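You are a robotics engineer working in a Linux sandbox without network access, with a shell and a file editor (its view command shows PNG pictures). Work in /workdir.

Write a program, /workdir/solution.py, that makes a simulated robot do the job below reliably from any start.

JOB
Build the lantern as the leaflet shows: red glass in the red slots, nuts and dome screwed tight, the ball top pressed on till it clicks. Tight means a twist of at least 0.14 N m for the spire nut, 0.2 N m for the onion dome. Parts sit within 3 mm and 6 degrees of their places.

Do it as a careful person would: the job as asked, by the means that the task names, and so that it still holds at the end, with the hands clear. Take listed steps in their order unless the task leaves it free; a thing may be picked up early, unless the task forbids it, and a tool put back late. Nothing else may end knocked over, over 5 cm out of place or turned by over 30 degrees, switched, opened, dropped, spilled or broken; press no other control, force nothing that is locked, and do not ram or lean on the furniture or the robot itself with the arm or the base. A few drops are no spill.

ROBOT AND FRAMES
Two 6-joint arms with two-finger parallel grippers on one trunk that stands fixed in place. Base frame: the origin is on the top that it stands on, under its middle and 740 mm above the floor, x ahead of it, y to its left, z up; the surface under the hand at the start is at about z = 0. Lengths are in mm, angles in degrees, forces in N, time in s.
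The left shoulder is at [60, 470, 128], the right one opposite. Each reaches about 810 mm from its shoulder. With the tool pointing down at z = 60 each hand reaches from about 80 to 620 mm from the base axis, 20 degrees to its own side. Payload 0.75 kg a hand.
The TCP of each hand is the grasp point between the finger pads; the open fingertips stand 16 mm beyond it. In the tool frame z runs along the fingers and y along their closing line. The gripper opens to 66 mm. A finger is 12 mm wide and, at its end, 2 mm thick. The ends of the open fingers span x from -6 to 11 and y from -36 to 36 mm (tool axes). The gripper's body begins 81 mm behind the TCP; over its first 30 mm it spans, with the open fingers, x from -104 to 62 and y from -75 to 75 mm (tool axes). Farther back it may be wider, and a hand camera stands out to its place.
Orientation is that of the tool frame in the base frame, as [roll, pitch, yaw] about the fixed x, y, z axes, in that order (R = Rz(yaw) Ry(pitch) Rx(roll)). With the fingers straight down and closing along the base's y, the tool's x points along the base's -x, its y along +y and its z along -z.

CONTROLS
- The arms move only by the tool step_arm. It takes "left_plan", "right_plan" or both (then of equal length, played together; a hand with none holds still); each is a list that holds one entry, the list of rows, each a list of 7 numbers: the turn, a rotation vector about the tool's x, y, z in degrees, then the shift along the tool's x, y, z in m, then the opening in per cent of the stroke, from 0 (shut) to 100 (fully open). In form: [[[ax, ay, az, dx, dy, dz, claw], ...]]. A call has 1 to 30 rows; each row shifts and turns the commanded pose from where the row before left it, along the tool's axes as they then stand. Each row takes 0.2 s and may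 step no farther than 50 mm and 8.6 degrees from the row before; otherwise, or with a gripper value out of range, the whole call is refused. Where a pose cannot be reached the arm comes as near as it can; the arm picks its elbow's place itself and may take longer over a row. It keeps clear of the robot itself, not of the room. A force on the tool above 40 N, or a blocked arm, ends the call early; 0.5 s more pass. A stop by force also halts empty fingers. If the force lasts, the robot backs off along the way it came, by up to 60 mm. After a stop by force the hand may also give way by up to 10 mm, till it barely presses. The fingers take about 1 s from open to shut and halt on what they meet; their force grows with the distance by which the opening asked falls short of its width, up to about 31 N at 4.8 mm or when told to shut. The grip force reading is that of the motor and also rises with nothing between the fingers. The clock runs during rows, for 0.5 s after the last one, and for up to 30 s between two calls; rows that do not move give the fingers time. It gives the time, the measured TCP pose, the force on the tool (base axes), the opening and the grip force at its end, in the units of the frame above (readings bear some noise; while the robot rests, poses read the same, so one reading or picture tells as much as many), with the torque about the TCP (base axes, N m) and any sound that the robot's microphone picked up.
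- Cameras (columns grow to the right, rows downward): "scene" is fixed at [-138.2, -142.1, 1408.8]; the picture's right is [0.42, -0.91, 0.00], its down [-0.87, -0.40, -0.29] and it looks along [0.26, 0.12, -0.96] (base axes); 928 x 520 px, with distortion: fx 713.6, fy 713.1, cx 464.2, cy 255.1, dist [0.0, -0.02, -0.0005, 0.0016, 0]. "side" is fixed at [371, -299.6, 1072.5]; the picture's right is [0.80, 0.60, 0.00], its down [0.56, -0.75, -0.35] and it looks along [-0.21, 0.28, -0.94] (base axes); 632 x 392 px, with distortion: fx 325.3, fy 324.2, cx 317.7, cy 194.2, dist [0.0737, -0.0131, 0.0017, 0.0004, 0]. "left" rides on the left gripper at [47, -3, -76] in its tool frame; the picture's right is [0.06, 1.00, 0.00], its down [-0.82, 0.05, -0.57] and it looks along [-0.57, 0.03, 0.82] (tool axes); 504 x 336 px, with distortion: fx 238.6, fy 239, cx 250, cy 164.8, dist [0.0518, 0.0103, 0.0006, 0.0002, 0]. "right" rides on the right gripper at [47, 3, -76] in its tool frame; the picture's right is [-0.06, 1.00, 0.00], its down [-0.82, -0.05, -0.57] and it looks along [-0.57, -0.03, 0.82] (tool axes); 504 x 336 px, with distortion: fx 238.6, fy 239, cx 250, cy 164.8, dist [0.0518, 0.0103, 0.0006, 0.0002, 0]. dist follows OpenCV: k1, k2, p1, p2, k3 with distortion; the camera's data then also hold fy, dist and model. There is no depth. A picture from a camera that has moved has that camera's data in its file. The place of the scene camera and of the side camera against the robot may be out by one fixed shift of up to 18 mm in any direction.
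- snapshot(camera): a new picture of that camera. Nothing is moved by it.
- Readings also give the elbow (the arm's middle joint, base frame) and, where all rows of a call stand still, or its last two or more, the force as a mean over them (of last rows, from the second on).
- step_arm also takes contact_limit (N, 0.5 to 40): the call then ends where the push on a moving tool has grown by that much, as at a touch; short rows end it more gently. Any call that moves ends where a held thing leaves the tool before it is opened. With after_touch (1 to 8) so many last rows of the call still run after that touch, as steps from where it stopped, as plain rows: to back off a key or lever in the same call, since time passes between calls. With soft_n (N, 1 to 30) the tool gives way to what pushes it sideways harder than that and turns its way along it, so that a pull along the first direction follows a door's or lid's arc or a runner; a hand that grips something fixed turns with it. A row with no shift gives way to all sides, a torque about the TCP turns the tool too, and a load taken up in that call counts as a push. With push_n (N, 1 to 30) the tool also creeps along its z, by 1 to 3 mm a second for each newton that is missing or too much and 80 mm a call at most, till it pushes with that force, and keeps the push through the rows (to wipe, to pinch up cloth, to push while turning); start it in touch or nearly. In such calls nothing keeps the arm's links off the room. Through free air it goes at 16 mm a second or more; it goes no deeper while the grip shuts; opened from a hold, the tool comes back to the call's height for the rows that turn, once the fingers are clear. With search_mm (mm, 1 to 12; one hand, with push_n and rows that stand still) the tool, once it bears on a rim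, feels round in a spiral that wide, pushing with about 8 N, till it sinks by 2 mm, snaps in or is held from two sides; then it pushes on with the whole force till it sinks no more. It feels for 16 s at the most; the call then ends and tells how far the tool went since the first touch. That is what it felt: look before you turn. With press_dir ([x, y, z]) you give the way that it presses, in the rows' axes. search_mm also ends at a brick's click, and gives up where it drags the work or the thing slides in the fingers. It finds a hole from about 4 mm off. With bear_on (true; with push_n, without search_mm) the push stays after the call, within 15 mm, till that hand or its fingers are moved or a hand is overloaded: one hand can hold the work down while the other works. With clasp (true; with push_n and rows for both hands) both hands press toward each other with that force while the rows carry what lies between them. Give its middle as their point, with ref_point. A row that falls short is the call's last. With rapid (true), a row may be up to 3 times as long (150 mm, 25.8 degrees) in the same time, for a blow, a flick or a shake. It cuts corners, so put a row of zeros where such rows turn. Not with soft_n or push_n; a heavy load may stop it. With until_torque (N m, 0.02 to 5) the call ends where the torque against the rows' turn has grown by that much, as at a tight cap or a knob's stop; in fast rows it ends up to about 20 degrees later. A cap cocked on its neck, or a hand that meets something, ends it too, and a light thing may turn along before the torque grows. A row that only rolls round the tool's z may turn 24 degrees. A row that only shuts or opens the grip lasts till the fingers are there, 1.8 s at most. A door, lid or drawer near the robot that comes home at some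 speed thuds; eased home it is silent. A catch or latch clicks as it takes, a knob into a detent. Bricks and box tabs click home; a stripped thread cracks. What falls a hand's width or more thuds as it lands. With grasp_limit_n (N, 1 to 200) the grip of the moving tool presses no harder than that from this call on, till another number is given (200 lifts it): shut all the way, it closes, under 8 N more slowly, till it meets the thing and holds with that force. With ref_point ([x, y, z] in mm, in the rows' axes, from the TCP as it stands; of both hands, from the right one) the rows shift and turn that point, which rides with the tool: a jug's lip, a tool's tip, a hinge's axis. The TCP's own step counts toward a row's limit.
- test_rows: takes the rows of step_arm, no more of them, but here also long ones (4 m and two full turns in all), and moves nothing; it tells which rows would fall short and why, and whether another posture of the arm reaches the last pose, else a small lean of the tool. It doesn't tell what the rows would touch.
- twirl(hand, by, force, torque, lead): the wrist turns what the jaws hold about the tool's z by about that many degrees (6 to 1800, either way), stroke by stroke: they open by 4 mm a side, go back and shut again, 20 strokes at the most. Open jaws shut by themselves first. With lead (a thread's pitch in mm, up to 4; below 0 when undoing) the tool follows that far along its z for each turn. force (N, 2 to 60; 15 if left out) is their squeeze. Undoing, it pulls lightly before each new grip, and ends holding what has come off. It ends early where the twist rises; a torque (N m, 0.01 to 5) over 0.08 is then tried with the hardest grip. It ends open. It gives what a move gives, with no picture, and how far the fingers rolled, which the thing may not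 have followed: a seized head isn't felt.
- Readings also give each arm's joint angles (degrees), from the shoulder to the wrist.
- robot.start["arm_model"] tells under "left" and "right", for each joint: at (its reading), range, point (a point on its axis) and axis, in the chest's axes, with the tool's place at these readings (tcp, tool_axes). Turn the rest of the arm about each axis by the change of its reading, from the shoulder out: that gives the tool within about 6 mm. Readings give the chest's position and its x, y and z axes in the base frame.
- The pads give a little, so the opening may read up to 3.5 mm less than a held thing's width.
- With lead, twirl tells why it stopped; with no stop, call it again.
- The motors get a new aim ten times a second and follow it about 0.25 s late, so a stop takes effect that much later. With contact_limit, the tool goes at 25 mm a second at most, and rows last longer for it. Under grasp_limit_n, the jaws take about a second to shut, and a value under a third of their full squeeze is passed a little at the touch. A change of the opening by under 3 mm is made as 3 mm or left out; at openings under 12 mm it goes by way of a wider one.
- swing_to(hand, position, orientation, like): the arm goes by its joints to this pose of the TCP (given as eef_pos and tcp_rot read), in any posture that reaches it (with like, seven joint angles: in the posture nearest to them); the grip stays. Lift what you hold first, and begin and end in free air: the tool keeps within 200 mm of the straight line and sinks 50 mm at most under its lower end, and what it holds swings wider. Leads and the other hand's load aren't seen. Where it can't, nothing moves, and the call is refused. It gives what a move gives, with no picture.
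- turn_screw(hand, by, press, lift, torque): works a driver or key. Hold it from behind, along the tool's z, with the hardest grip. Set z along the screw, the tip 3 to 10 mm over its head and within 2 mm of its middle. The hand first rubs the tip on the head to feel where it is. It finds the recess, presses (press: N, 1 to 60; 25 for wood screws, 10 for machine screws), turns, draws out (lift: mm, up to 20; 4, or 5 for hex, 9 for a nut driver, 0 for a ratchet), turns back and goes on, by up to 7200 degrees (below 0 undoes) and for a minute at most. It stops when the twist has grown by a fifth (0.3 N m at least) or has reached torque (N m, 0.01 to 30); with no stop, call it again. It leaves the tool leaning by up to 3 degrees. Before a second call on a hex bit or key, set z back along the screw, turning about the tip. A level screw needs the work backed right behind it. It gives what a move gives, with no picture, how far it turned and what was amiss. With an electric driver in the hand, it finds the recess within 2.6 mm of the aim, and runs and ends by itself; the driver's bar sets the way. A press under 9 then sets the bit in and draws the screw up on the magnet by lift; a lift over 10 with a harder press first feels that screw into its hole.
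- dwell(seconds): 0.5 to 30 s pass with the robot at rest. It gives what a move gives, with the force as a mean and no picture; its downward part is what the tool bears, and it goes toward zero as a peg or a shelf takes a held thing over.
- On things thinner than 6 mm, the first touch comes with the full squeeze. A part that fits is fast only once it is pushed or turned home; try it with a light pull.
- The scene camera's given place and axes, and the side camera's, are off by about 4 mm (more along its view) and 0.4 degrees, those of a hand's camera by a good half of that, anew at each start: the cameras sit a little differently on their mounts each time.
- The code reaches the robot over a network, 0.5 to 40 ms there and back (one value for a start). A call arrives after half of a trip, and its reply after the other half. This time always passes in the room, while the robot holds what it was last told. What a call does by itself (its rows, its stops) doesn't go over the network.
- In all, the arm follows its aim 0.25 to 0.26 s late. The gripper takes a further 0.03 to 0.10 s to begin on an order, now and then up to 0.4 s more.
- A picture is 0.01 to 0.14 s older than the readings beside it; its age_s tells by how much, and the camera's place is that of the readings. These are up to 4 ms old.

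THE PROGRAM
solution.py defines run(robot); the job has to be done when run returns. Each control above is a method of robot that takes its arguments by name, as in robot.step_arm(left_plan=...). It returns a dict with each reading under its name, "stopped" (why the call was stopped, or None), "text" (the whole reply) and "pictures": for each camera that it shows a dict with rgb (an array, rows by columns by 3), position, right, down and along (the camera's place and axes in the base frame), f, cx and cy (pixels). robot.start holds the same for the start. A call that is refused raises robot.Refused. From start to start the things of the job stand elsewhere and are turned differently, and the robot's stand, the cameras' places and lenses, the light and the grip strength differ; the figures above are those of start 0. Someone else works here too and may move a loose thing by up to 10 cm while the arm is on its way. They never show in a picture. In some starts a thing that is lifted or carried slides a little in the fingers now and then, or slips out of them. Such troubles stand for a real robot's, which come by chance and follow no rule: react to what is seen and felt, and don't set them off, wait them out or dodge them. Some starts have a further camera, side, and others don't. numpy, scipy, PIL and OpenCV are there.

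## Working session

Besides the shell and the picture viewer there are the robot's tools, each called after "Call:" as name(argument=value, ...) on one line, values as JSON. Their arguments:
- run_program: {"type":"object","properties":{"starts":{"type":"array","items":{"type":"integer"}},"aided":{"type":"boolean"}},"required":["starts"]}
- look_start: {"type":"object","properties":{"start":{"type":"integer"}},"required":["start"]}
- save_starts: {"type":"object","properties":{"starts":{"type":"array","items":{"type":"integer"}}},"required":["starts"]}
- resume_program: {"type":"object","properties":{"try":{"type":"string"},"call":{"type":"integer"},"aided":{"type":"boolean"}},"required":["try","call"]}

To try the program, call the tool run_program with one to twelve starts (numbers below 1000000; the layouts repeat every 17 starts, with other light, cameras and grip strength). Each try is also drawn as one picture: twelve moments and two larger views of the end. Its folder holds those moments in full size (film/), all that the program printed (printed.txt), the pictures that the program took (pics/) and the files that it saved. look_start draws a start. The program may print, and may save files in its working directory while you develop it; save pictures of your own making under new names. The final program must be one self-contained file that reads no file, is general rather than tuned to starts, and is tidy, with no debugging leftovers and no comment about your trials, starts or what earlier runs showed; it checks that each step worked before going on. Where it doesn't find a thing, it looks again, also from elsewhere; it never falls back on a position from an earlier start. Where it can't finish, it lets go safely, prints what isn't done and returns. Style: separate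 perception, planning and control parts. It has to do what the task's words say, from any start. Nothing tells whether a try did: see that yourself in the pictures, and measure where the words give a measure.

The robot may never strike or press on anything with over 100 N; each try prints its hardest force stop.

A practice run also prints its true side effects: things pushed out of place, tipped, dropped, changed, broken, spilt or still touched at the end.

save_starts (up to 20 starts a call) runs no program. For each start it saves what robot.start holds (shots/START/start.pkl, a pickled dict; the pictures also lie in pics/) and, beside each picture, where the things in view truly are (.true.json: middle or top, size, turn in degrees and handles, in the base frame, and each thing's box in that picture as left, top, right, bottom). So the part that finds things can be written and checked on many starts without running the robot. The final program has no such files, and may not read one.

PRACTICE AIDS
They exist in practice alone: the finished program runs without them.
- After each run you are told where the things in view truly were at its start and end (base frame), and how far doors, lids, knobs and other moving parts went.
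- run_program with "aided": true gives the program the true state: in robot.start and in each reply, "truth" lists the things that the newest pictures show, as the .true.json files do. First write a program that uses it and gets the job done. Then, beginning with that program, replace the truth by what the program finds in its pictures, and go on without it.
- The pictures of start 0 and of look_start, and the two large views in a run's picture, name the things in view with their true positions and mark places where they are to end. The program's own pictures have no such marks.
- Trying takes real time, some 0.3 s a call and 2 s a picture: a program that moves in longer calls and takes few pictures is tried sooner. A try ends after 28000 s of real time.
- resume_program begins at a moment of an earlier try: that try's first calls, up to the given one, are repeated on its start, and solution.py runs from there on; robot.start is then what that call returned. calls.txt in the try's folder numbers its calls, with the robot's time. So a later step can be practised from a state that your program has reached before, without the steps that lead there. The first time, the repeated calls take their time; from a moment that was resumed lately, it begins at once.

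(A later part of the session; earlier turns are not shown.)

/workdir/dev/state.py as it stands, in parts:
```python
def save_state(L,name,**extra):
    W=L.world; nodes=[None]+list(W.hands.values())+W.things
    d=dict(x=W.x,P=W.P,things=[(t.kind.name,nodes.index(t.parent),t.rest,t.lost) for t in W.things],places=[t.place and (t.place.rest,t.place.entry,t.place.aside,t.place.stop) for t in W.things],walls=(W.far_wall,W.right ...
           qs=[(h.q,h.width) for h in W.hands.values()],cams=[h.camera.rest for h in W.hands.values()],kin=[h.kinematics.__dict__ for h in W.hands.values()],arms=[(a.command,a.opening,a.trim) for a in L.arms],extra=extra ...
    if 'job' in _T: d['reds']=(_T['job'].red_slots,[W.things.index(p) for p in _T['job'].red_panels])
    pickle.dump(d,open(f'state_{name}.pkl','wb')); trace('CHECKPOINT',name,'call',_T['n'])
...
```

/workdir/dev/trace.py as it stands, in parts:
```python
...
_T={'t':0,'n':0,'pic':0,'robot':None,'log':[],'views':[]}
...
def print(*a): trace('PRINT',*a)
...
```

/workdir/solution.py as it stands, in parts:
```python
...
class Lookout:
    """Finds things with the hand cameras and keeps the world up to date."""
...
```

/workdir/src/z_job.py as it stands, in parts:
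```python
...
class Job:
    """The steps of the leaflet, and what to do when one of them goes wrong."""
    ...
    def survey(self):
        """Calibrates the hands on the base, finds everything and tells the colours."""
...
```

Call:
run_program(starts=[104,105,106,107,108,109,110,111,112,113,114,115])

```text
start 104: the program ran to its end; ended at 1517 s after 1172 calls; force stops 0; side effects: none; picture: runs/043_start104/film.png
truly, at the start (base frame, mm): lantern base middle [266.0, -19.0, 63.0], turned -93.0 degrees; candle socket middle [398.0, -94.0, 14.0], turned 98.0 degrees; short candle middle [165.0, -350.0, 29.0], turned -128.0 degrees; lantern column middle [248.0, 364.0, 60.0], turned -80.0 degrees; pierced brass panel middle [377.0, 368.0, 59.0], turned -29.0 degrees; lantern column middle [257.0, 314.0, 60.0], turned -80.0 degrees; red glass panel middle [379.0, 218.0, 59.0], turned -29.0 degrees; lantern column middle [266.0, 265.0, 60.0], turned -80.0 degrees; pierced brass panel middle [378.0, 318.0, 59.0], turned -29.0 degrees; lantern column middle [275.0, 216.0, 60.0], turned -80.0 degrees; red glass panel middle [379.0, 168.0, 59.0], turned -29.0 degrees; lantern column middle [284.0, 167.0, 60.0], turned -80.0 degrees; pierced brass panel middle [378.0, 268.0, 59.0], turned -29.0 degrees; lantern column middle [293.0, 118.0, 60.0], turned -80.0 degrees; red glass panel middle [380.0, 118.0, 59.0], turned -29.0 degrees; lantern roof middle [301.0, -295.0, 14.0], turned -89.0 degrees
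truly, at the end (base frame, mm): lantern base middle [260.0, -14.0, 63.0], turned -98.0 degrees; short candle middle [260.0, -13.0, 57.0], turned -107.0 degrees; lantern column middle [269.0, 48.0, 64.0], turned -113.0 degrees; pierced brass panel middle [295.0, 31.0, 63.0], turned -38.0 degrees; lantern column middle [212.0, 25.0, 64.0], turned -127.0 degrees; red glass panel middle [241.0, 36.0, 63.0], turned 22.0 degrees; lantern column middle [318.0, 9.0, 64.0], turned -98.0 degrees; pierced brass panel middle [210.0, -6.0, 63.0], turned -98.0 degrees; lantern column middle [202.0, -37.0, 64.0], turned -112.0 degrees; red glass panel middle [313.0, -23.0, 63.0], turned -98.0 degrees; lantern column middle [309.0, -52.0, 64.0], turned -69.0 degrees; pierced brass panel middle [279.0, -61.0, 63.0], turned -158.0 degrees; lantern column middle [251.0, -75.0, 64.0], turned -99.0 degrees; red glass panel middle [226.0, -58.0, 63.0], turned -38.0 degrees; lantern roof middle [260.0, -13.0, 126.0], turned -98.0 degrees; spire nut middle [203.0, -37.0, 129.0], turned 146.0 degrees
The lantern is built.

start 105: the program ran to its end; ended at 1409 s after 1092 calls; force stops 0; side effects: none; picture: runs/043_start105/film.png
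truly, at the start (base frame, mm): lantern base middle [289.0, -57.0, 63.0], turned -94.0 degrees; candle socket middle [137.0, -193.0, 14.0], turned -69.0 degrees; short candle middle [403.0, 50.0, 29.0], turned 24.0 degrees; lantern column middle [300.0, 351.0, 60.0], turned -94.0 degrees; pierced brass panel middle [391.0, 373.0, 59.0], turned -23.0 degrees; lantern column middle [296.0, 301.0, 60.0], turned -94.0 degrees; red glass panel middle [409.0, 224.0, 59.0], turned -23.0 degrees; lantern column middle [293.0, 251.0, 60.0], turned -94.0 degrees; pierced brass panel middle [397.0, 323.0, 59.0], turned -23.0 degrees; lantern column middle [289.0, 202.0, 60.0], turned -94.0 degrees; red glass panel middle [415.0, 174.0, 59.0], turned -23.0 degrees; lantern column middle [286.0, 152.0, 60.0], turned -94.0 degrees; pierced brass panel middle [403.0, 274.0, 59.0], turned -23.0 degrees; lantern column middle [282.0, 102.0, 60.0], turned -94.0 degrees; red glass panel middle [421.0, 125.0, 59.0], turned -23.0 degrees; lantern roof middle [274.0, -342.0, 14.0], turned -1.0 degrees
truly, at the end (base frame, mm): lantern base middle [288.0, -59.0, 63.0], turned -94.0 degrees; candle socket middle [288.0, -60.0, 30.0], turned -86.0 degrees; lantern column middle [292.0, 3.0, 64.0], turned -139.0 degrees; pierced brass panel middle [317.0, -14.0, 63.0], turned -34.0 degrees; lantern column middle [236.0, -25.0, 64.0], turned -126.0 degrees; red glass panel middle [264.0, -11.0, 63.0], turned 26.0 degrees; lantern column middle [344.0, -33.0, 64.0], turned -110.0 degrees; pierced brass panel middle [234.0, -56.0, 63.0], turned -94.0 degrees; lantern column middle [232.0, -87.0, 64.0], turned -128.0 degrees; red glass panel middle [344.0, -64.0, 63.0], turned -94.0 degrees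; lantern column middle [339.0, -95.0, 64.0], turned -109.0 degrees; pierced brass panel middle [313.0, -110.0, 63.0], turned -154.0 degrees; lantern column middle [284.0, -121.0, 64.0], turned -110.0 degrees; red glass panel middle [259.0, -101.0, 63.0], turned -34.0 degrees; lantern roof middle [288.0, -59.0, 126.0], turned 26.0 degrees; spire nut middle [293.0, 2.0, 129.0], turned -112.0 degrees
Trouble: the socket is not where it was.
The lantern is built.

start 106: the program ran to its end; ended at 1498 s after 1139 calls; force stops 0; side effects: none; picture: runs/043_start106/film.png
truly, at the start (base frame, mm): lantern base middle [287.0, -30.0, 63.0], turned -90.0 degrees; candle socket middle [410.0, -54.0, 14.0], turned -37.0 degrees; short candle middle [470.0, -367.0, 29.0], turned 70.0 degrees; lantern column middle [255.0, 371.0, 60.0], turned -87.0 degrees; pierced brass panel middle [448.0, 321.0, 59.0], turned -29.0 degrees; lantern column middle [257.0, 321.0, 60.0], turned -87.0 degrees; red glass panel middle [451.0, 171.0, 59.0], turned -29.0 degrees; lantern column middle [260.0, 271.0, 60.0], turned -87.0 degrees; pierced brass panel middle [449.0, 271.0, 59.0], turned -29.0 degrees; lantern column middle [263.0, 221.0, 60.0], turned -87.0 degrees; red glass panel middle [453.0, 121.0, 59.0], turned -29.0 degrees; lantern column middle [265.0, 171.0, 60.0], turned -87.0 degrees; pierced brass panel middle [450.0, 221.0, 59.0], turned -29.0 degrees; lantern column middle [268.0, 121.0, 60.0], turned -87.0 degrees; red glass panel middle [454.0, 71.0, 59.0], turned -29.0 degrees; lantern roof middle [278.0, -294.0, 14.0], turned 57.0 degrees
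truly, at the end (base frame, mm): lantern base middle [287.0, -31.0, 63.0], turned -90.0 degrees; candle socket middle [286.0, -32.0, 30.0], turned -37.0 degrees; short candle middle [286.0, -32.0, 57.0], turned 116.0 degrees; lantern column middle [287.0, 30.0, 64.0], turned -121.0 degrees; pierced brass panel middle [315.0, 14.0, 63.0], turned -31.0 degrees; lantern column middle [233.0, 1.0, 64.0], turned -121.0 degrees; red glass panel middle [260.0, 15.0, 63.0], turned -150.0 degrees; lantern column middle [341.0, -1.0, 64.0], turned -106.0 degrees; pierced brass panel middle [236.0, -32.0, 63.0], turned -90.0 degrees; lantern column middle [233.0, -62.0, 64.0], turned -106.0 degrees; red glass panel middle [340.0, -33.0, 63.0], turned -90.0 degrees; lantern column middle [341.0, -63.0, 64.0], turned -91.0 degrees; pierced brass panel middle [313.0, -78.0, 63.0], turned -150.0 degrees; lantern column middle [286.0, -94.0, 64.0], turned -105.0 degrees; red glass panel middle [261.0, -78.0, 63.0], turned -31.0 degrees; lantern roof middle [287.0, -30.0, 126.0], turned 30.0 degrees
The lantern is built.

start 107: the program ran to its end; ended at 1479 s after 1120 calls; force stops 0; side effects: none; picture: runs/043_start107/film.png
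truly, at the start (base frame, mm): lantern base middle [247.0, -27.0, 63.0], turned -89.0 degrees; candle socket middle [512.0, -415.0, 14.0], turned 11.0 degrees; short candle middle [388.0, -121.0, 29.0], turned -100.0 degrees; lantern column middle [130.0, 351.0, 60.0], turned -62.0 degrees; pierced brass panel middle [373.0, 370.0, 59.0], turned -24.0 degrees; lantern column middle [153.0, 307.0, 60.0], turned -62.0 degrees; red glass panel middle [388.0, 221.0, 59.0], turned -24.0 degrees; lantern column middle [176.0, 263.0, 60.0], turned -62.0 degrees; pierced brass panel middle [378.0, 320.0, 59.0], turned -24.0 degrees; lantern column middle [199.0, 219.0, 60.0], turned -62.0 degrees; red glass panel middle [394.0, 171.0, 59.0], turned -24.0 degrees; lantern column middle [223.0, 174.0, 60.0], turned -62.0 degrees; pierced brass panel middle [383.0, 270.0, 59.0], turned -24.0 degrees; lantern column middle [246.0, 130.0, 60.0], turned -62.0 degrees; red glass panel middle [399.0, 121.0, 59.0], turned -24.0 degrees; lantern roof middle [261.0, -277.0, 14.0], turned -84.0 degrees
truly, at the end (base frame, mm): lantern base middle [246.0, -29.0, 63.0], turned -89.0 degrees; candle socket middle [246.0, -29.0, 30.0], turned 85.0 degrees; short candle middle [246.0, -29.0, 57.0], turned -83.0 degrees; lantern column middle [245.0, 32.0, 64.0], turned -14.0 degrees; pierced brass panel middle [273.0, 17.0, 63.0], turned -30.0 degrees; lantern column middle [192.0, 1.0, 64.0], turned -75.0 degrees; red glass panel middle [217.0, 19.0, 63.0], turned -149.0 degrees; lantern column middle [299.0, 2.0, 64.0], turned -59.0 degrees; pierced brass panel middle [192.0, -31.0, 63.0], turned -90.0 degrees; lantern column middle [193.0, -61.0, 64.0], turned -74.0 degrees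; red glass panel middle [300.0, -30.0, 63.0], turned -89.0 degrees; lantern column middle [300.0, -60.0, 64.0], turned -55.0 degrees; pierced brass panel middle [272.0, -76.0, 63.0], turned -149.0 degrees; lantern column middle [247.0, -91.0, 64.0], turned -74.0 degrees; red glass panel middle [220.0, -77.0, 63.0], turned -29.0 degrees; lantern roof middle [245.0, -29.0, 126.0], turned -90.0 degrees
Trouble: the panel is not where it was put.
Trouble: the nut is not where it was.
Trouble: the nut is not where it was.
The lantern is built.

start 108: the program ran to its end; ended at 1750 s after 1288 calls; force stops 0; side effects: none; picture: runs/043_start108/film.png
truly, at the start (base frame, mm): lantern base middle [287.0, -30.0, 63.0], turned -90.0 degrees; candle socket middle [472.0, -152.0, 14.0], turned -131.0 degrees; short candle middle [433.0, -59.0, 29.0], turned -93.0 degrees; lantern column middle [225.0, 409.0, 60.0], turned -97.0 degrees; pierced brass panel middle [331.0, 350.0, 59.0], turned -7.0 degrees; lantern column middle [219.0, 360.0, 60.0], turned -97.0 degrees; red glass panel middle [391.0, 212.0, 59.0], turned -7.0 degrees; lantern column middle [213.0, 310.0, 60.0], turned -97.0 degrees; pierced brass panel middle [351.0, 304.0, 59.0], turned -7.0 degrees; lantern column middle [207.0, 260.0, 60.0], turned -97.0 degrees; red glass panel middle [411.0, 167.0, 59.0], turned -7.0 degrees; lantern column middle [201.0, 211.0, 60.0], turned -97.0 degrees; pierced brass panel middle [371.0, 258.0, 59.0], turned -7.0 degrees; lantern column middle [194.0, 161.0, 60.0], turned -97.0 degrees; red glass panel middle [431.0, 121.0, 59.0], turned -7.0 degrees; lantern roof middle [234.0, -356.0, 14.0], turned 118.0 degrees
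truly, at the end (base frame, mm): lantern base middle [287.0, -32.0, 63.0], turned -89.0 degrees; candle socket middle [288.0, -32.0, 30.0], turned -113.0 degrees; lantern column middle [286.0, 30.0, 64.0], turned -134.0 degrees; pierced brass panel middle [313.0, 13.0, 63.0], turned -29.0 degrees; lantern column middle [233.0, -2.0, 64.0], turned -136.0 degrees; red glass panel middle [257.0, 16.0, 63.0], turned 31.0 degrees; lantern column middle [341.0, 0.0, 64.0], turned -105.0 degrees; pierced brass panel middle [234.0, -34.0, 63.0], turned -89.0 degrees; lantern column middle [234.0, -64.0, 64.0], turned -121.0 degrees; red glass panel middle [341.0, -31.0, 63.0], turned -89.0 degrees; lantern column middle [342.0, -61.0, 64.0], turned -102.0 degrees; pierced brass panel middle [315.0, -78.0, 63.0], turned -149.0 degrees; lantern column middle [289.0, -94.0, 64.0], turned -106.0 degrees; red glass panel middle [262.0, -79.0, 63.0], turned -30.0 degrees; lantern roof middle [288.0, -32.0, 126.0], turned 151.0 degrees; spire nut middle [234.0, -63.0, 129.0], turned 69.0 degrees
Trouble: the right arm has no clear way.
Trouble: the right arm has no clear way.
Trouble: the right arm has no clear way.
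Trouble: the right arm has no clear way.
Trouble: the right arm has no clear way.
Trouble: the right arm has no clear way.
Trouble: the nut is not where it was.
The right arm stopped: stopped in row 2 (right hand): the held thing left the tool; the commanded pose is now the measured one
Trouble: the right wrist was stopped.
The lantern is built.

start 109: the program ran to its end; ended at 1456 s after 1116 calls; force stops 0; side effects: none; picture: runs/043_start109/film.png
truly, at the start (base frame, mm): lantern base middle [264.0, -9.0, 63.0], turned -105.0 degrees; candle socket middle [396.0, -276.0, 14.0], turned 180.0 degrees; short candle middle [136.0, 42.0, 29.0], turned 75.0 degrees; lantern column middle [192.0, 459.0, 60.0], turned -86.0 degrees; pierced brass panel middle [396.0, 432.0, 59.0], turned -35.0 degrees; lantern column middle [195.0, 409.0, 60.0], turned -86.0 degrees; red glass panel middle [383.0, 283.0, 59.0], turned -35.0 degrees; lantern column middle [198.0, 359.0, 60.0], turned -86.0 degrees; pierced brass panel middle [392.0, 382.0, 59.0], turned -35.0 degrees; lantern column middle [202.0, 309.0, 60.0], turned -86.0 degrees; red glass panel middle [379.0, 233.0, 59.0], turned -35.0 degrees; lantern column middle [205.0, 259.0, 60.0], turned -86.0 degrees; pierced brass panel middle [387.0, 332.0, 59.0], turned -35.0 degrees; lantern column middle [208.0, 209.0, 60.0], turned -86.0 degrees; red glass panel middle [374.0, 183.0, 59.0], turned -35.0 degrees; lantern roof middle [150.0, -308.0, 14.0], turned -107.0 degrees
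truly, at the end (base frame, mm): lantern base middle [263.0, -7.0, 63.0], turned -103.0 degrees; candle socket middle [263.0, -7.0, 30.0], turned -151.0 degrees; short candle middle [263.0, -6.0, 57.0], turned 45.0 degrees; lantern column middle [218.0, 35.0, 64.0], turned -103.0 degrees; pierced brass panel middle [213.0, 5.0, 63.0], turned -103.0 degrees; lantern column middle [278.0, 54.0, 64.0], turned -118.0 degrees; red glass panel middle [247.0, 44.0, 63.0], turned 17.0 degrees; lantern column middle [204.0, -25.0, 64.0], turned -118.0 degrees; pierced brass panel middle [299.0, 29.0, 63.0], turned -43.0 degrees; lantern column middle [323.0, 11.0, 64.0], turned -99.0 degrees; red glass panel middle [226.0, -46.0, 63.0], turned -43.0 degrees; lantern column middle [248.0, -68.0, 64.0], turned -108.0 degrees; pierced brass panel middle [279.0, -59.0, 63.0], turned -163.0 degrees; lantern column middle [309.0, -50.0, 64.0], turned -132.0 degrees; red glass panel middle [315.0, -19.0, 63.0], turned -103.0 degrees; lantern roof middle [263.0, -7.0, 126.0], turned 17.0 degrees
The left arm stopped: stopped in row 3 (left hand): the held thing left the tool; the commanded pose is now the measured one
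Trouble: the panel is not in the left hand.
The lantern is built.

start 110: the program ran to its end; ended at 1283 s after 1035 calls; force stops 0; side effects: none; picture: runs/043_start110/film.png
truly, at the start (base frame, mm): lantern base middle [264.0, -51.0, 63.0], turned -108.0 degrees; candle socket middle [449.0, -252.0, 14.0], turned -155.0 degrees; short candle middle [419.0, -118.0, 29.0], turned 29.0 degrees; lantern column middle [268.0, 368.0, 60.0], turned -97.0 degrees; pierced brass panel middle [370.0, 376.0, 59.0], turned -33.0 degrees; lantern column middle [262.0, 318.0, 60.0], turned -97.0 degrees; red glass panel middle [363.0, 226.0, 59.0], turned -33.0 degrees; lantern column middle [257.0, 268.0, 60.0], turned -97.0 degrees; pierced brass panel middle [368.0, 326.0, 59.0], turned -33.0 degrees; lantern column middle [251.0, 219.0, 60.0], turned -97.0 degrees; red glass panel middle [361.0, 176.0, 59.0], turned -33.0 degrees; lantern column middle [245.0, 169.0, 60.0], turned -97.0 degrees; pierced brass panel middle [365.0, 276.0, 59.0], turned -33.0 degrees; lantern column middle [240.0, 119.0, 60.0], turned -97.0 degrees; red glass panel middle [358.0, 126.0, 59.0], turned -33.0 degrees; lantern roof middle [307.0, -429.0, 14.0], turned -74.0 degrees
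truly, at the end (base frame, mm): lantern base middle [260.0, -54.0, 63.0], turned -108.0 degrees; candle socket middle [260.0, -53.0, 30.0], turned -112.0 degrees; short candle middle [260.0, -53.0, 57.0], turned 90.0 degrees; lantern column middle [218.0, -8.0, 64.0], turned -156.0 degrees; pierced brass panel middle [206.0, -38.0, 63.0], turned -108.0 degrees; lantern column middle [280.0, 5.0, 64.0], turned -123.0 degrees; red glass panel middle [249.0, -1.0, 63.0], turned 12.0 degrees; lantern column middle [200.0, -67.0, 64.0], turned -126.0 degrees; pierced brass panel middle [300.0, -18.0, 63.0], turned -48.0 degrees; lantern column middle [321.0, -41.0, 64.0], turned -108.0 degrees; red glass panel middle [220.0, -90.0, 63.0], turned -48.0 degrees; lantern column middle [240.0, -113.0, 64.0], turned -123.0 degrees; pierced brass panel middle [270.0, -107.0, 63.0], turned -168.0 degrees; lantern column middle [301.0, -100.0, 64.0], turned -123.0 degrees; red glass panel middle [308.0, -71.0, 63.0], turned -108.0 degrees; lantern roof middle [260.0, -53.0, 126.0], turned 12.0 degrees
Trouble: the panel is not where it was put.
Trouble: the roof is not where it was.
The lantern is built.

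start 111: the program ran to its end; ended at 1442 s after 1160 calls; force stops 0; side effects: none; picture: runs/043_start111/film.png
truly, at the start (base frame, mm): lantern base middle [209.0, 38.0, 63.0], turned -91.0 degrees; candle socket middle [59.0, -217.0, 14.0], turned -49.0 degrees; short candle middle [387.0, -124.0, 29.0], turned 2.0 degrees; lantern column middle [206.0, 444.0, 60.0], turned -90.0 degrees; pierced brass panel middle [297.0, 446.0, 59.0], turned -24.0 degrees; lantern column middle [206.0, 394.0, 60.0], turned -90.0 degrees; red glass panel middle [311.0, 297.0, 59.0], turned -24.0 degrees; lantern column middle [206.0, 344.0, 60.0], turned -90.0 degrees; pierced brass panel middle [301.0, 396.0, 59.0], turned -24.0 degrees; lantern column middle [205.0, 294.0, 60.0], turned -90.0 degrees; red glass panel middle [316.0, 247.0, 59.0], turned -24.0 degrees; lantern column middle [205.0, 244.0, 60.0], turned -90.0 degrees; pierced brass panel middle [306.0, 346.0, 59.0], turned -24.0 degrees; lantern column middle [205.0, 194.0, 60.0], turned -90.0 degrees; red glass panel middle [321.0, 197.0, 59.0], turned -24.0 degrees; lantern roof middle [269.0, -303.0, 14.0], turned 162.0 degrees
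truly, at the end (base frame, mm): lantern base middle [209.0, 34.0, 63.0], turned -93.0 degrees; candle socket middle [210.0, 34.0, 30.0], turned -172.0 degrees; short candle middle [210.0, 34.0, 57.0], turned 47.0 degrees; lantern column middle [211.0, 95.0, 64.0], turned 177.0 degrees; pierced brass panel middle [238.0, 79.0, 63.0], turned -33.0 degrees; lantern column middle [157.0, 67.0, 64.0], turned -138.0 degrees; red glass panel middle [185.0, 82.0, 63.0], turned -153.0 degrees; lantern column middle [264.0, 63.0, 64.0], turned -108.0 degrees; pierced brass panel middle [155.0, 36.0, 63.0], turned -93.0 degrees; lantern column middle [153.0, 5.0, 64.0], turned -123.0 degrees; red glass panel middle [263.0, 32.0, 63.0], turned -93.0 degrees; lantern column middle [262.0, 1.0, 64.0], turned -95.0 degrees; pierced brass panel middle [232.0, -12.0, 63.0], turned -153.0 degrees; lantern column middle [206.0, -28.0, 64.0], turned -108.0 degrees; red glass panel middle [181.0, -12.0, 63.0], turned -33.0 degrees; lantern roof middle [209.0, 34.0, 126.0], turned 147.0 degrees
The lantern is built.

start 112: the program ran to its end; ended at 1537 s after 1146 calls; force stops 0; side effects: none; picture: runs/043_start112/film.png
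truly, at the start (base frame, mm): lantern base middle [267.0, -23.0, 63.0], turned -92.0 degrees; candle socket middle [102.0, -137.0, 14.0], turned 112.0 degrees; short candle middle [474.0, -49.0, 29.0], turned 92.0 degrees; lantern column middle [255.0, 381.0, 60.0], turned -93.0 degrees; pierced brass panel middle [400.0, 298.0, 59.0], turned -29.0 degrees; lantern column middle [253.0, 331.0, 60.0], turned -93.0 degrees; red glass panel middle [403.0, 148.0, 59.0], turned -29.0 degrees; lantern column middle [250.0, 281.0, 60.0], turned -93.0 degrees; pierced brass panel middle [401.0, 248.0, 59.0], turned -29.0 degrees; lantern column middle [248.0, 231.0, 60.0], turned -93.0 degrees; red glass panel middle [404.0, 98.0, 59.0], turned -29.0 degrees; lantern column middle [246.0, 181.0, 60.0], turned -93.0 degrees; pierced brass panel middle [402.0, 198.0, 59.0], turned -29.0 degrees; lantern column middle [244.0, 131.0, 60.0], turned -93.0 degrees; red glass panel middle [405.0, 48.0, 59.0], turned -29.0 degrees; lantern roof middle [267.0, -448.0, 14.0], turned 1.0 degrees
truly, at the end (base frame, mm): lantern base middle [267.0, -23.0, 63.0], turned -92.0 degrees; candle socket middle [267.0, -23.0, 30.0], turned 96.0 degrees; short candle middle [267.0, -23.0, 57.0], turned 106.0 degrees; lantern column middle [269.0, 39.0, 64.0], turned -140.0 degrees; pierced brass panel middle [297.0, 22.0, 63.0], turned -33.0 degrees; lantern column middle [215.0, 11.0, 64.0], turned -134.0 degrees; red glass panel middle [242.0, 25.0, 63.0], turned 28.0 degrees; lantern column middle [322.0, 6.0, 64.0], turned -109.0 degrees; pierced brass panel middle [213.0, -20.0, 63.0], turned -92.0 degrees; lantern column middle [211.0, -52.0, 64.0], turned -122.0 degrees; red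 glass panel middle [323.0, -25.0, 63.0], turned -92.0 degrees; lantern column middle [319.0, -56.0, 64.0], turned -92.0 degrees; pierced brass panel middle [292.0, -71.0, 63.0], turned -152.0 degrees; lantern column middle [264.0, -85.0, 64.0], turned -107.0 degrees; red glass panel middle [237.0, -68.0, 63.0], turned -32.0 degrees; lantern roof middle [266.0, -22.0, 126.0], turned 27.0 degrees
Trouble: the panel is not where it was put.
Trouble: the nut is not where it was.
The lantern is built.

start 113: the program ran to its end; ended at 803 s after 385 calls; force stops 0; side effects: none; picture: runs/043_start113/film.png
truly, at the start (base frame, mm): lantern base middle [276.0, -49.0, 63.0], turned -82.0 degrees; candle socket middle [132.0, -223.0, 14.0], turned -175.0 degrees; short candle middle [436.0, -57.0, 29.0], turned 57.0 degrees; lantern column middle [181.0, 404.0, 60.0], turned -84.0 degrees; pierced brass panel middle [324.0, 408.0, 59.0], turned -31.0 degrees; lantern column middle [186.0, 354.0, 60.0], turned -84.0 degrees; red glass panel middle [322.0, 258.0, 59.0], turned -31.0 degrees; lantern column middle [191.0, 304.0, 60.0], turned -84.0 degrees; pierced brass panel middle [323.0, 358.0, 59.0], turned -31.0 degrees; lantern column middle [196.0, 254.0, 60.0], turned -84.0 degrees; red glass panel middle [322.0, 208.0, 59.0], turned -31.0 degrees; lantern column middle [201.0, 205.0, 60.0], turned -84.0 degrees; pierced brass panel middle [323.0, 308.0, 59.0], turned -31.0 degrees; lantern column middle [206.0, 155.0, 60.0], turned -84.0 degrees; red glass panel middle [321.0, 158.0, 59.0], turned -31.0 degrees; lantern roof middle [264.0, -408.0, 14.0], turned 56.0 degrees
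truly, at the end (base frame, mm): lantern base middle [276.0, -49.0, 63.0], turned -82.0 degrees; candle socket middle [132.0, -223.0, 14.0], turned -175.0 degrees; short candle middle [436.0, -57.0, 29.0], turned 57.0 degrees; lantern column middle [181.0, 404.0, 60.0], turned -84.0 degrees; pierced brass panel middle [324.0, 408.0, 59.0], turned -31.0 degrees; lantern column middle [186.0, 354.0, 60.0], turned -84.0 degrees; red glass panel middle [322.0, 258.0, 59.0], turned -31.0 degrees; lantern column middle [191.0, 304.0, 60.0], turned -84.0 degrees; pierced brass panel middle [323.0, 358.0, 59.0], turned -31.0 degrees; lantern column middle [196.0, 254.0, 60.0], turned -84.0 degrees; red glass panel middle [322.0, 208.0, 59.0], turned -31.0 degrees; lantern column middle [201.0, 205.0, 60.0], turned -84.0 degrees; pierced brass panel middle [323.0, 308.0, 59.0], turned -31.0 degrees; lantern column middle [206.0, 155.0, 60.0], turned -84.0 degrees; red glass panel middle [321.0, 158.0, 59.0], turned -31.0 degrees; lantern roof middle [264.0, -408.0, 14.0], turned 56.0 degrees
The left arm stopped: out of reach
Trouble: the left arm was stopped on its way.
Stopped: can't find: panel rack.
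Not fitted: column, column, column, column, column, column, panel, panel, panel, panel, panel, panel, roof, socket, candle, dome, ball, nut, nut, nut

start 114: the program ran to its end; ended at 1419 s after 1128 calls; force stops 0; side effects: none; picture: runs/043_start114/film.png
truly, at the start (base frame, mm): lantern base middle [291.0, -51.0, 63.0], turned -90.0 degrees; candle socket middle [125.0, -321.0, 14.0], turned 51.0 degrees; short candle middle [517.0, -370.0, 29.0], turned 144.0 degrees; lantern column middle [145.0, 327.0, 60.0], turned -69.0 degrees; pierced brass panel middle [358.0, 390.0, 59.0], turned -18.0 degrees; lantern column middle [163.0, 281.0, 60.0], turned -69.0 degrees; red glass panel middle [389.0, 243.0, 59.0], turned -18.0 degrees; lantern column middle [181.0, 234.0, 60.0], turned -69.0 degrees; pierced brass panel middle [368.0, 341.0, 59.0], turned -18.0 degrees; lantern column middle [199.0, 187.0, 60.0], turned -69.0 degrees; red glass panel middle [399.0, 194.0, 59.0], turned -18.0 degrees; lantern column middle [217.0, 141.0, 60.0], turned -69.0 degrees; pierced brass panel middle [378.0, 292.0, 59.0], turned -18.0 degrees; lantern column middle [235.0, 94.0, 60.0], turned -69.0 degrees; red glass panel middle [409.0, 145.0, 59.0], turned -18.0 degrees; lantern roof middle [333.0, -287.0, 14.0], turned -87.0 degrees
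truly, at the end (base frame, mm): lantern base middle [286.0, -55.0, 63.0], turned -89.0 degrees; candle socket middle [287.0, -54.0, 30.0], turned 81.0 degrees; short candle middle [287.0, -54.0, 57.0], turned -166.0 degrees; lantern column middle [285.0, 7.0, 64.0], turned -59.0 degrees; pierced brass panel middle [313.0, -8.0, 63.0], turned -29.0 degrees; lantern column middle [232.0, -25.0, 64.0], turned -74.0 degrees; red glass panel middle [258.0, -9.0, 63.0], turned 30.0 degrees; lantern column middle [340.0, -23.0, 64.0], turned -59.0 degrees; pierced brass panel middle [233.0, -57.0, 63.0], turned -89.0 degrees; lantern column middle [233.0, -87.0, 64.0], turned -78.0 degrees; red glass panel middle [338.0, -55.0, 63.0], turned -89.0 degrees; lantern column middle [341.0, -85.0, 64.0], turned -91.0 degrees; pierced brass panel middle [315.0, -100.0, 63.0], turned -149.0 degrees; lantern column middle [287.0, -117.0, 64.0], turned -77.0 degrees; red glass panel middle [261.0, -102.0, 63.0], turned -30.0 degrees; lantern roof middle [286.0, -55.0, 126.0], turned -89.0 degrees
Trouble: the panel is not where it was put.
Trouble: the base is not where it was.
The lantern is built.

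start 115: the program ran to its end; ended at 1451 s after 1148 calls; force stops 0; side effects: none; picture: runs/043_start115/film.png
truly, at the start (base frame, mm): lantern base middle [229.0, -54.0, 63.0], turned -102.0 degrees; candle socket middle [558.0, -321.0, 14.0], turned 9.0 degrees; short candle middle [410.0, -6.0, 29.0], turned 93.0 degrees; lantern column middle [133.0, 337.0, 60.0], turned -98.0 degrees; pierced brass panel middle [343.0, 358.0, 59.0], turned -52.0 degrees; lantern column middle [126.0, 288.0, 60.0], turned -98.0 degrees; red glass panel middle [288.0, 218.0, 59.0], turned -52.0 degrees; lantern column middle [119.0, 238.0, 60.0], turned -98.0 degrees; pierced brass panel middle [325.0, 311.0, 59.0], turned -52.0 degrees; lantern column middle [112.0, 189.0, 60.0], turned -98.0 degrees; red glass panel middle [269.0, 172.0, 59.0], turned -52.0 degrees; lantern column middle [105.0, 139.0, 60.0], turned -98.0 degrees; pierced brass panel middle [306.0, 265.0, 59.0], turned -52.0 degrees; lantern column middle [98.0, 90.0, 60.0], turned -98.0 degrees; red glass panel middle [250.0, 125.0, 59.0], turned -52.0 degrees; lantern roof middle [247.0, -329.0, 14.0], turned -96.0 degrees
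truly, at the end (base frame, mm): lantern base middle [228.0, -56.0, 63.0], turned -102.0 degrees; candle socket middle [228.0, -56.0, 30.0], turned 119.0 degrees; short candle middle [228.0, -55.0, 57.0], turned 83.0 degrees; lantern column middle [240.0, 5.0, 64.0], turned -22.0 degrees; pierced brass panel middle [263.0, -16.0, 63.0], turned -42.0 degrees; lantern column middle [182.0, -15.0, 64.0], turned -102.0 degrees; red glass panel middle [213.0, -7.0, 63.0], turned -162.0 degrees; lantern column middle [287.0, -37.0, 64.0], turned -87.0 degrees; pierced brass panel middle [175.0, -44.0, 63.0], turned -102.0 degrees; lantern column middle [168.0, -76.0, 64.0], turned -88.0 degrees; red glass panel middle [280.0, -69.0, 63.0], turned -102.0 degrees; lantern column middle [274.0, -98.0, 64.0], turned -134.0 degrees; pierced brass panel middle [244.0, -107.0, 63.0], turned -162.0 degrees; lantern column middle [215.0, -117.0, 64.0], turned -164.0 degrees; red glass panel middle [191.0, -99.0, 63.0], turned -42.0 degrees; lantern roof middle [228.0, -56.0, 126.0], turned -102.0 degrees
Trouble: the panel is not where it was put.
Trouble: the nut is not where it was.
The lantern is built.
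```

```bash
cd /workdir; cp solution.py /tmp/clean_043.py; ls runs/043_start113 runs/043_start113/pics | head -30; ls runs/043_start113/pics | wc -l; head -40 runs/043_start113/calls.txt | cut -c1-150
```

```text
runs/043_start113:
calls.txt
film
film.png
pics
printed.txt
solution.py

runs/043_start113/pics:
000_left.json
000_left.png
000_right.json
000_right.png
000_scene.json
000_scene.png
000_side.json
000_side.png
006_left.json
006_left.png
008_left.json
008_left.png
011_left.json
011_left.png
013_left.json
013_left.png
015_left.json
015_left.png
018_left.json
018_left.png
020_left.json
368
1 0.8 s swing_to
2 1.5 s swing_to
3 5.3 s step_arm
4 8.3 s step_arm
5 8.3 s snapshot
6 10.0 s step_arm
7 10.1 s snapshot
8 11.4 s step_arm
9 11.4 s snapshot
10 13.8 s step_arm
11 13.8 s snapshot
12 15.4 s step_arm
13 15.4 s snapshot
14 17.1 s step_arm
15 17.2 s snapshot
16 19.1 s step_arm
17 19.1 s snapshot
18 23.5 s step_arm
19 23.5 s snapshot
20 26.7 s step_arm
21 29.9 s step_arm
22 29.9 s snapshot
23 31.6 s step_arm
24 31.6 s snapshot
25 33.0 s step_arm
26 33.0 s snapshot
27 35.4 s step_arm
28 35.4 s snapshot
29 37.0 s step_arm
30 37.0 s snapshot
31 38.7 s step_arm
32 38.8 s snapshot
33 40.7 s step_arm
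34 40.7 s snapshot
35 45.1 s step_arm
36 45.1 s snapshot
37 54.8 s step_arm
38 54.9 s snapshot
39 57.5 s step_arm
40 57.5 s snapshot
```

View /workdir/runs/043_start113/film.png

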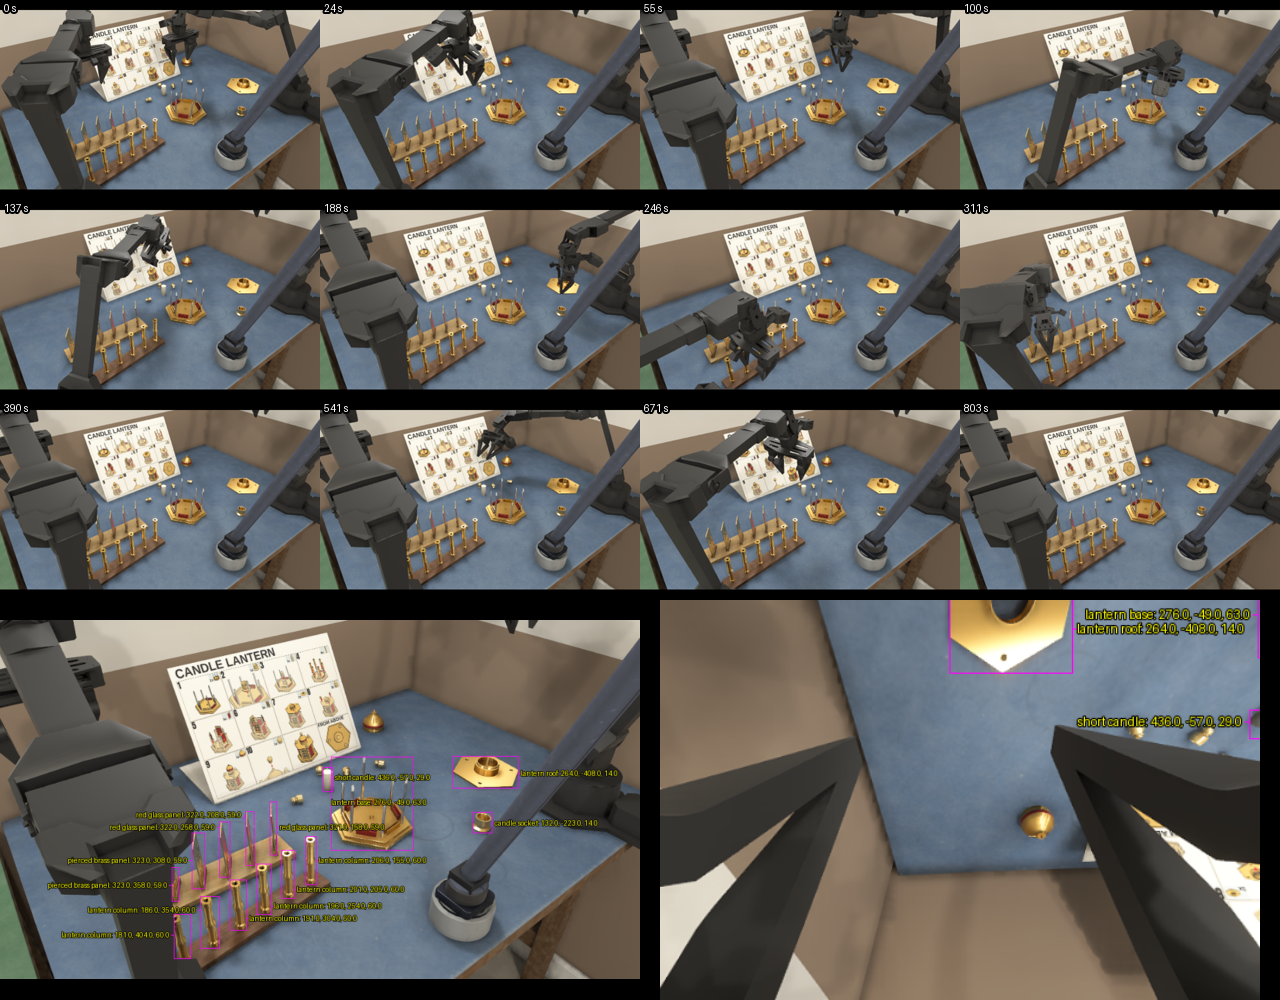

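```bash
cd /workdir; export OMP_NUM_THREADS=1 OPENBLAS_NUM_THREADS=1; cat dev/trace.py | head -120; cat dev/state.py
```

```text
# ---- development tracing ----
import pickle, time as _time
np.set_printoptions(linewidth=220,suppress=True,precision=2)
_T={'t':0,'n':0,'pic':0,'robot':None,'log':[],'views':[]}
def _fmt(a):
    if isinstance(a,(float,np.floating)): return f'{a:.2f}'
    return str(a).replace('np.float64','').replace('np.float32','')
cv2.setNumThreads(1)
_F=open('trace.txt','w'); _print=print
def trace(*a): _print(f"[{_T['n']} {_T['t']:.0f}s]",*map(_fmt,a),file=_F,flush=True)
def print(*a): trace('PRINT',*a)
def _draw(world,view,items,name):
    pic=view.picture; s=2
    im=cv2.resize(cv2.LUT(np.ascontiguousarray(pic.rgb[...,::-1]),(255*(np.arange(256)/255)**.8).astype(np.uint8)),None,fx=s,fy=s)
    for sh,T,others,col in items:
        for p in Outline(pic,sh,T,others).pixels: cv2.circle(im,tuple(((p+.5)*s*16-8).astype(int)),10,col,-1,cv2.LINE_AA,4)
    cv2.imwrite(name,im,[cv2.IMWRITE_JPEG_QUALITY,85])
def trace_fit(world,view,thing,fit,which=()):
    E=world.relative(thing,view.hand.camera,view); n=getattr(view,'n',0)
    if fit is None: trace('fit',n,thing.kind.name,None)
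    else: trace('fit',n,thing.kind.name,'match',fit.match,'n',fit.count,'cost',fit.cost,'d',to_twist(inverse(E)@fit.T),*(['LOOSE'] if which and not which[0] else []))
    o=world.in_view(view,[thing])
    _draw(world,view,[(thing.kind.shape,E,o,(255,0,255))]+([(thing.kind.shape,fit.T,o,(0,255,0))] if fit else []),f"f{n:04d}_{thing.kind.name.replace(' ','_')}.jpg")
def _truth(kind,p):
    key={'socket':'socket','candle':'short candle','column':'lantern column','panel':' panel','roof':'roof','nut':'nut','dome':'onion','ball':'ball','base':'lantern base','column rack':'column board','panel rack':'panel rack','leaflet':'leaflet'}[kind.name]
    ts=[t for t in _T.get('truth',[]) if key in t['name']]
    if not ts: return ''
    t=min(ts,key=lambda t:np.linalg.norm(np.array(t['centre'])-p)); return f"TRUE {t['name']} {t['centre']} yaw {t['yaw']} tilt {t['tilt']} z {t['foot_top_z']}"
def trace_survey(job):
    W=job.world
    for t in W.things:
        if t.parent is None: p=carry(W.pose(t),t.kind.shape.centre); trace('FOUND',t.kind.name,t.lost,p,heading(W.pose(t)[:,0]),W.pose(t)[2,2])
    for h in W.hands.values(): trace(h.side,W.x[h.index],W.x[h.camera.index])
    trace('walls',W.far_wall,W.right_wall,W.left_edge,'reds',job.red_slots,[W.things.index(p) for p in job.red_panels]); save_state(job.lookout,'found')
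def trace_done(job,part):
    W=job.world; p=carry(W.pose(part),part.kind.shape.centre); n=sum(t.fitted for t in W.things)
    trace('DONE',n,part.kind.name,p,_truth(part.kind,p)); save_state(job.lookout,f'done{n}')
def trace_hunt(W,thing,score,match,shares):
    T=W.pose(thing); p=carry(T,thing.kind.shape.centre)
    trace('HUNTED',thing.kind.name,score,'match',match,'shares',[s and round(float(s),2) for s in shares],p,'tilt',np.arccos(T[2,2])/RAD,'head',heading(T[:,2]),_truth(thing.kind,p))
def trace_trouble(job,part,failure):
    W=job.world; p=carry(W.pose(part),part.kind.shape.centre)
    import traceback; trace('TROUBLE',failure,p,[f.name for f in traceback.extract_tb(failure.__traceback__)][2:],_truth(part.kind,p)); save_state(job.lookout,f"trouble{_T['n']}")
_jinit=Job.__init__
def _jinit2(self,robot): _jinit(self,robot); _T['job']=self
Job.__init__=_jinit2
_init=Lookout.__init__
def _init2(self,robot): _init(self,robot); _T['L']=self
Lookout.__init__=_init2
_travel=Arm.travel
def _travel2(self,T,*a,**k):
    try: return _travel(self,T,*a,**k)
    except Failure as e:
        save_state(_T['L'],f"noway{_T['n']}",T=T,side=self.side); raise
Arm.travel=_travel2
_view=Arm.view
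def _view2(self):
    v=_view(self); v.n=_T['n']; _T['views'].append((v.n,self.side,[(v.joints[h],v.widths[h]) for h in self.world.hands.values()])); return v
Arm.view=_view2
class _Spy:
    def __init__(s,r): s._r=r; s.start=r.start; s.Refused=r.Refused
    def __getattr__(s,name):
        f=getattr(s._r,name)
        def g(**k):
            o=f(**k); _T['n']+=1; _T['t']=o.get('t',_T['t']); _T['last']=o
            if name!='snapshot': _T['log'].append((_T['n'],name,k,{a:b for a,b in o.items() if a not in('pictures','truth')}))
            if 'truth' in o: _T['truth']=o['truth']
            odd=[l for l in o['text'].split('\n') if l.split(':')[0] not in _KEYS and 'mean force' not in l and 'joints allow' not in l and 'stops so far' not in l] if name!='snapshot' else []
            if odd: trace('REPLY',name,' | '.join(odd))
            return o
        return g
_KEYS={'t','head pan, tilt','chest position','chest axes'}|{h+'_'+k for h in('left','right') for k in('eef_pos','tcp_rot','force','wrist_torque','gripper_width','grip_force','joint angles','elbow')}
_run=run
def run(robot):
    t0=_time.time()
    try: _run(_Spy(robot))
    except Exception:
        import traceback; print(''.join(traceback.format_exc().splitlines(True)[-12:]))
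    finally:
        if 'L' in _T: save_state(_T['L'],'end')
        pickle.dump(_T['log'],open('log.pkl','wb')); pickle.dump(_T['views'],open('views.pkl','wb')); import resource; trace('real',_time.time()-t0,'cpu',_time.process_time(),'MB',resource.getrusage(0).ru_maxrss//1024)
        L=open('trace.txt').read().split('\n'); _print('troubles',sum('TROUBLE' in l for l in L),'|',L[-4][:100],'|',L[-2])


def trace_exits(spare, here, found):
    if here < 1.5:
        trace("tight exit", spare, here, len(found))


def save_state(L,name,**extra):
    W=L.world; nodes=[None]+list(W.hands.values())+W.things
    d=dict(x=W.x,P=W.P,things=[(t.kind.name,nodes.index(t.parent),t.rest,t.lost) for t in W.things],places=[t.place and (t.place.rest,t.place.entry,t.place.aside,t.place.stop) for t in W.things],walls=(W.far_wall,W.right_wall,W.left_edge),
           qs=[(h.q,h.width) for h in W.hands.values()],cams=[h.camera.rest for h in W.hands.values()],kin=[h.kinematics.__dict__ for h in W.hands.values()],arms=[(a.command,a.opening,a.trim) for a in L.arms],extra=extra,n=_T['n'],fitted=[t.fitted for t in W.things])
    if 'job' in _T: d['reds']=(_T['job'].red_slots,[W.things.index(p) for p in _T['job'].red_panels])
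    pickle.dump(d,open(f'state_{name}.pkl','wb')); trace('CHECKPOINT',name,'call',_T['n'])
def load_state(robot,path):
    d=pickle.load(open(path,'rb')); s=int(path.split('start')[1].split('/')[0].split('_')[0].split('.')[0])
    L=Lookout.__new__(Lookout); W=L.world=World(pickle.load(open(f'/workdir/shots/{s%17}/start.pkl','rb')))
    kinds={k.name:k for k in globals().values() if isinstance(k,Kind)}
    for t in d['things']: W.add(kinds[t[0]])
    nodes=[None]+list(W.hands.values())+W.things
    for t,(_,p,r,l) in zip(W.things,d['things']): t.parent,t.rest,t.lost=nodes[p],r,l
    for t,p in zip(W.things,d.get('places',[])): t.place=p and Place(t.parent,*p)
    for t,f in zip(W.things,d.get('fitted',[])): t.fitted=f
    W.x,W.P=d['x'],d['P']; W.far_wall,W.right_wall,W.left_edge=(*d['walls'],535)[:3]
    for h,c,k in zip(W.hands.values(),d['cams'],d['kin']):
        h.camera.rest=c; h.kinematics.__dict__.update(k)
        if robot and 'left_eef_pos' in robot.start: h.read(robot.start)
    if not robot:
        for h,(q,w) in zip(W.hands.values(),d.get('qs',[])): h.q,h.width=q,w
    if not robot: robot=type('R',(),{'start':{'left_eef_pos':0}})
    L.arms=[Arm(robot,W,s) for s in('left','right')]
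    for a,(c,o,t) in zip(L.arms,d['arms']): a.command,a.opening,a.trim=c,o,t
    if robot and 'left_eef_pos' not in robot.start: L.arms[0].note(robot.dwell(seconds=0.5))
    for a in L.arms: a.relax()
    _T['n']=d['n']; _T['L']=L
    return L,d['extra']
def load_job(robot,path):
    L,ex=load_state(robot,path); d=pickle.load(open(path,'rb')); W=L.world
    J=Job.__new__(Job); J.lookout,J.world=L,W; J.handler=Handler(L); J.fastener=Fastener(J.handler); J.base,J.leaflet=W.things[:2]; J.racks=W.things[2:4]
    J.red_slots,J.red_panels=d['reds'][0],[W.things[i] for i in d['reds'][1]]; _T['job']=J
    J.fit_all=lambda parts,places: Job.fit_all(J,parts,[q for q in places if not any(p.fitted and p.place.host is q.host and np.allclose(p.place.rest,q.rest) for p in parts)])
    return J
```

```bash
cd /workdir; export OMP_NUM_THREADS=1 OPENBLAS_NUM_THREADS=1; cat > dev/surveyonly.py <<'E'

def _run(robot):
    job=Job(robot)
    _db=Lookout.discover_big
    def db(self,things,views,area):
        save_state(self,f"big{_T['n']}",ns=[v.n for v in views],area=area); return _db(self,things,views,area)
    Lookout.discover_big=db
    try: job.survey()
    except (Failure,DeadEnd) as e: print('Stopped:',e)
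E
python3 dev/build.py src/z_job.py dev/state.py dev/trace.py dev/surveyonly.py; tail -5 solution.py
```

```text
    def db(self,things,views,area):
        save_state(self,f"big{_T['n']}",ns=[v.n for v in views],area=area); return _db(self,things,views,area)
    Lookout.discover_big=db
    try: job.survey()
    except (Failure,DeadEnd) as e: print('Stopped:',e)
```

Call:
run_program(starts=[113])

```text
start 113: the program ran to its end; ended at 730 s after 357 calls; force stops 0; side effects: none; picture: runs/044_start113/film.png
truly, at the start (base frame, mm): lantern base middle [276.0, -49.0, 63.0], turned -82.0 degrees; candle socket middle [132.0, -223.0, 14.0], turned -175.0 degrees; short candle middle [436.0, -57.0, 29.0], turned 57.0 degrees; lantern column middle [181.0, 404.0, 60.0], turned -84.0 degrees; pierced brass panel middle [324.0, 408.0, 59.0], turned -31.0 degrees; lantern column middle [186.0, 354.0, 60.0], turned -84.0 degrees; red glass panel middle [322.0, 258.0, 59.0], turned -31.0 degrees; lantern column middle [191.0, 304.0, 60.0], turned -84.0 degrees; pierced brass panel middle [323.0, 358.0, 59.0], turned -31.0 degrees; lantern column middle [196.0, 254.0, 60.0], turned -84.0 degrees; red glass panel middle [322.0, 208.0, 59.0], turned -31.0 degrees; lantern column middle [201.0, 205.0, 60.0], turned -84.0 degrees; pierced brass panel middle [323.0, 308.0, 59.0], turned -31.0 degrees; lantern column middle [206.0, 155.0, 60.0], turned -84.0 degrees; red glass panel middle [321.0, 158.0, 59.0], turned -31.0 degrees; lantern roof middle [264.0, -408.0, 14.0], turned 56.0 degrees
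truly, at the end (base frame, mm): lantern base middle [276.0, -49.0, 63.0], turned -82.0 degrees; candle socket middle [132.0, -223.0, 14.0], turned -175.0 degrees; short candle middle [436.0, -57.0, 29.0], turned 57.0 degrees; lantern column middle [181.0, 404.0, 60.0], turned -84.0 degrees; pierced brass panel middle [324.0, 408.0, 59.0], turned -31.0 degrees; lantern column middle [186.0, 354.0, 60.0], turned -84.0 degrees; red glass panel middle [322.0, 258.0, 59.0], turned -31.0 degrees; lantern column middle [191.0, 304.0, 60.0], turned -84.0 degrees; pierced brass panel middle [323.0, 358.0, 59.0], turned -31.0 degrees; lantern column middle [196.0, 254.0, 60.0], turned -84.0 degrees; red glass panel middle [322.0, 208.0, 59.0], turned -31.0 degrees; lantern column middle [201.0, 205.0, 60.0], turned -84.0 degrees; pierced brass panel middle [323.0, 308.0, 59.0], turned -31.0 degrees; lantern column middle [206.0, 155.0, 60.0], turned -84.0 degrees; red glass panel middle [321.0, 158.0, 59.0], turned -31.0 degrees; lantern roof middle [264.0, -408.0, 14.0], turned 56.0 degrees
troubles 0 | [357 730s] PRINT Stopped: can't find: panel rack | [357 730s] real 569.19 cpu 149.07 MB 254
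```

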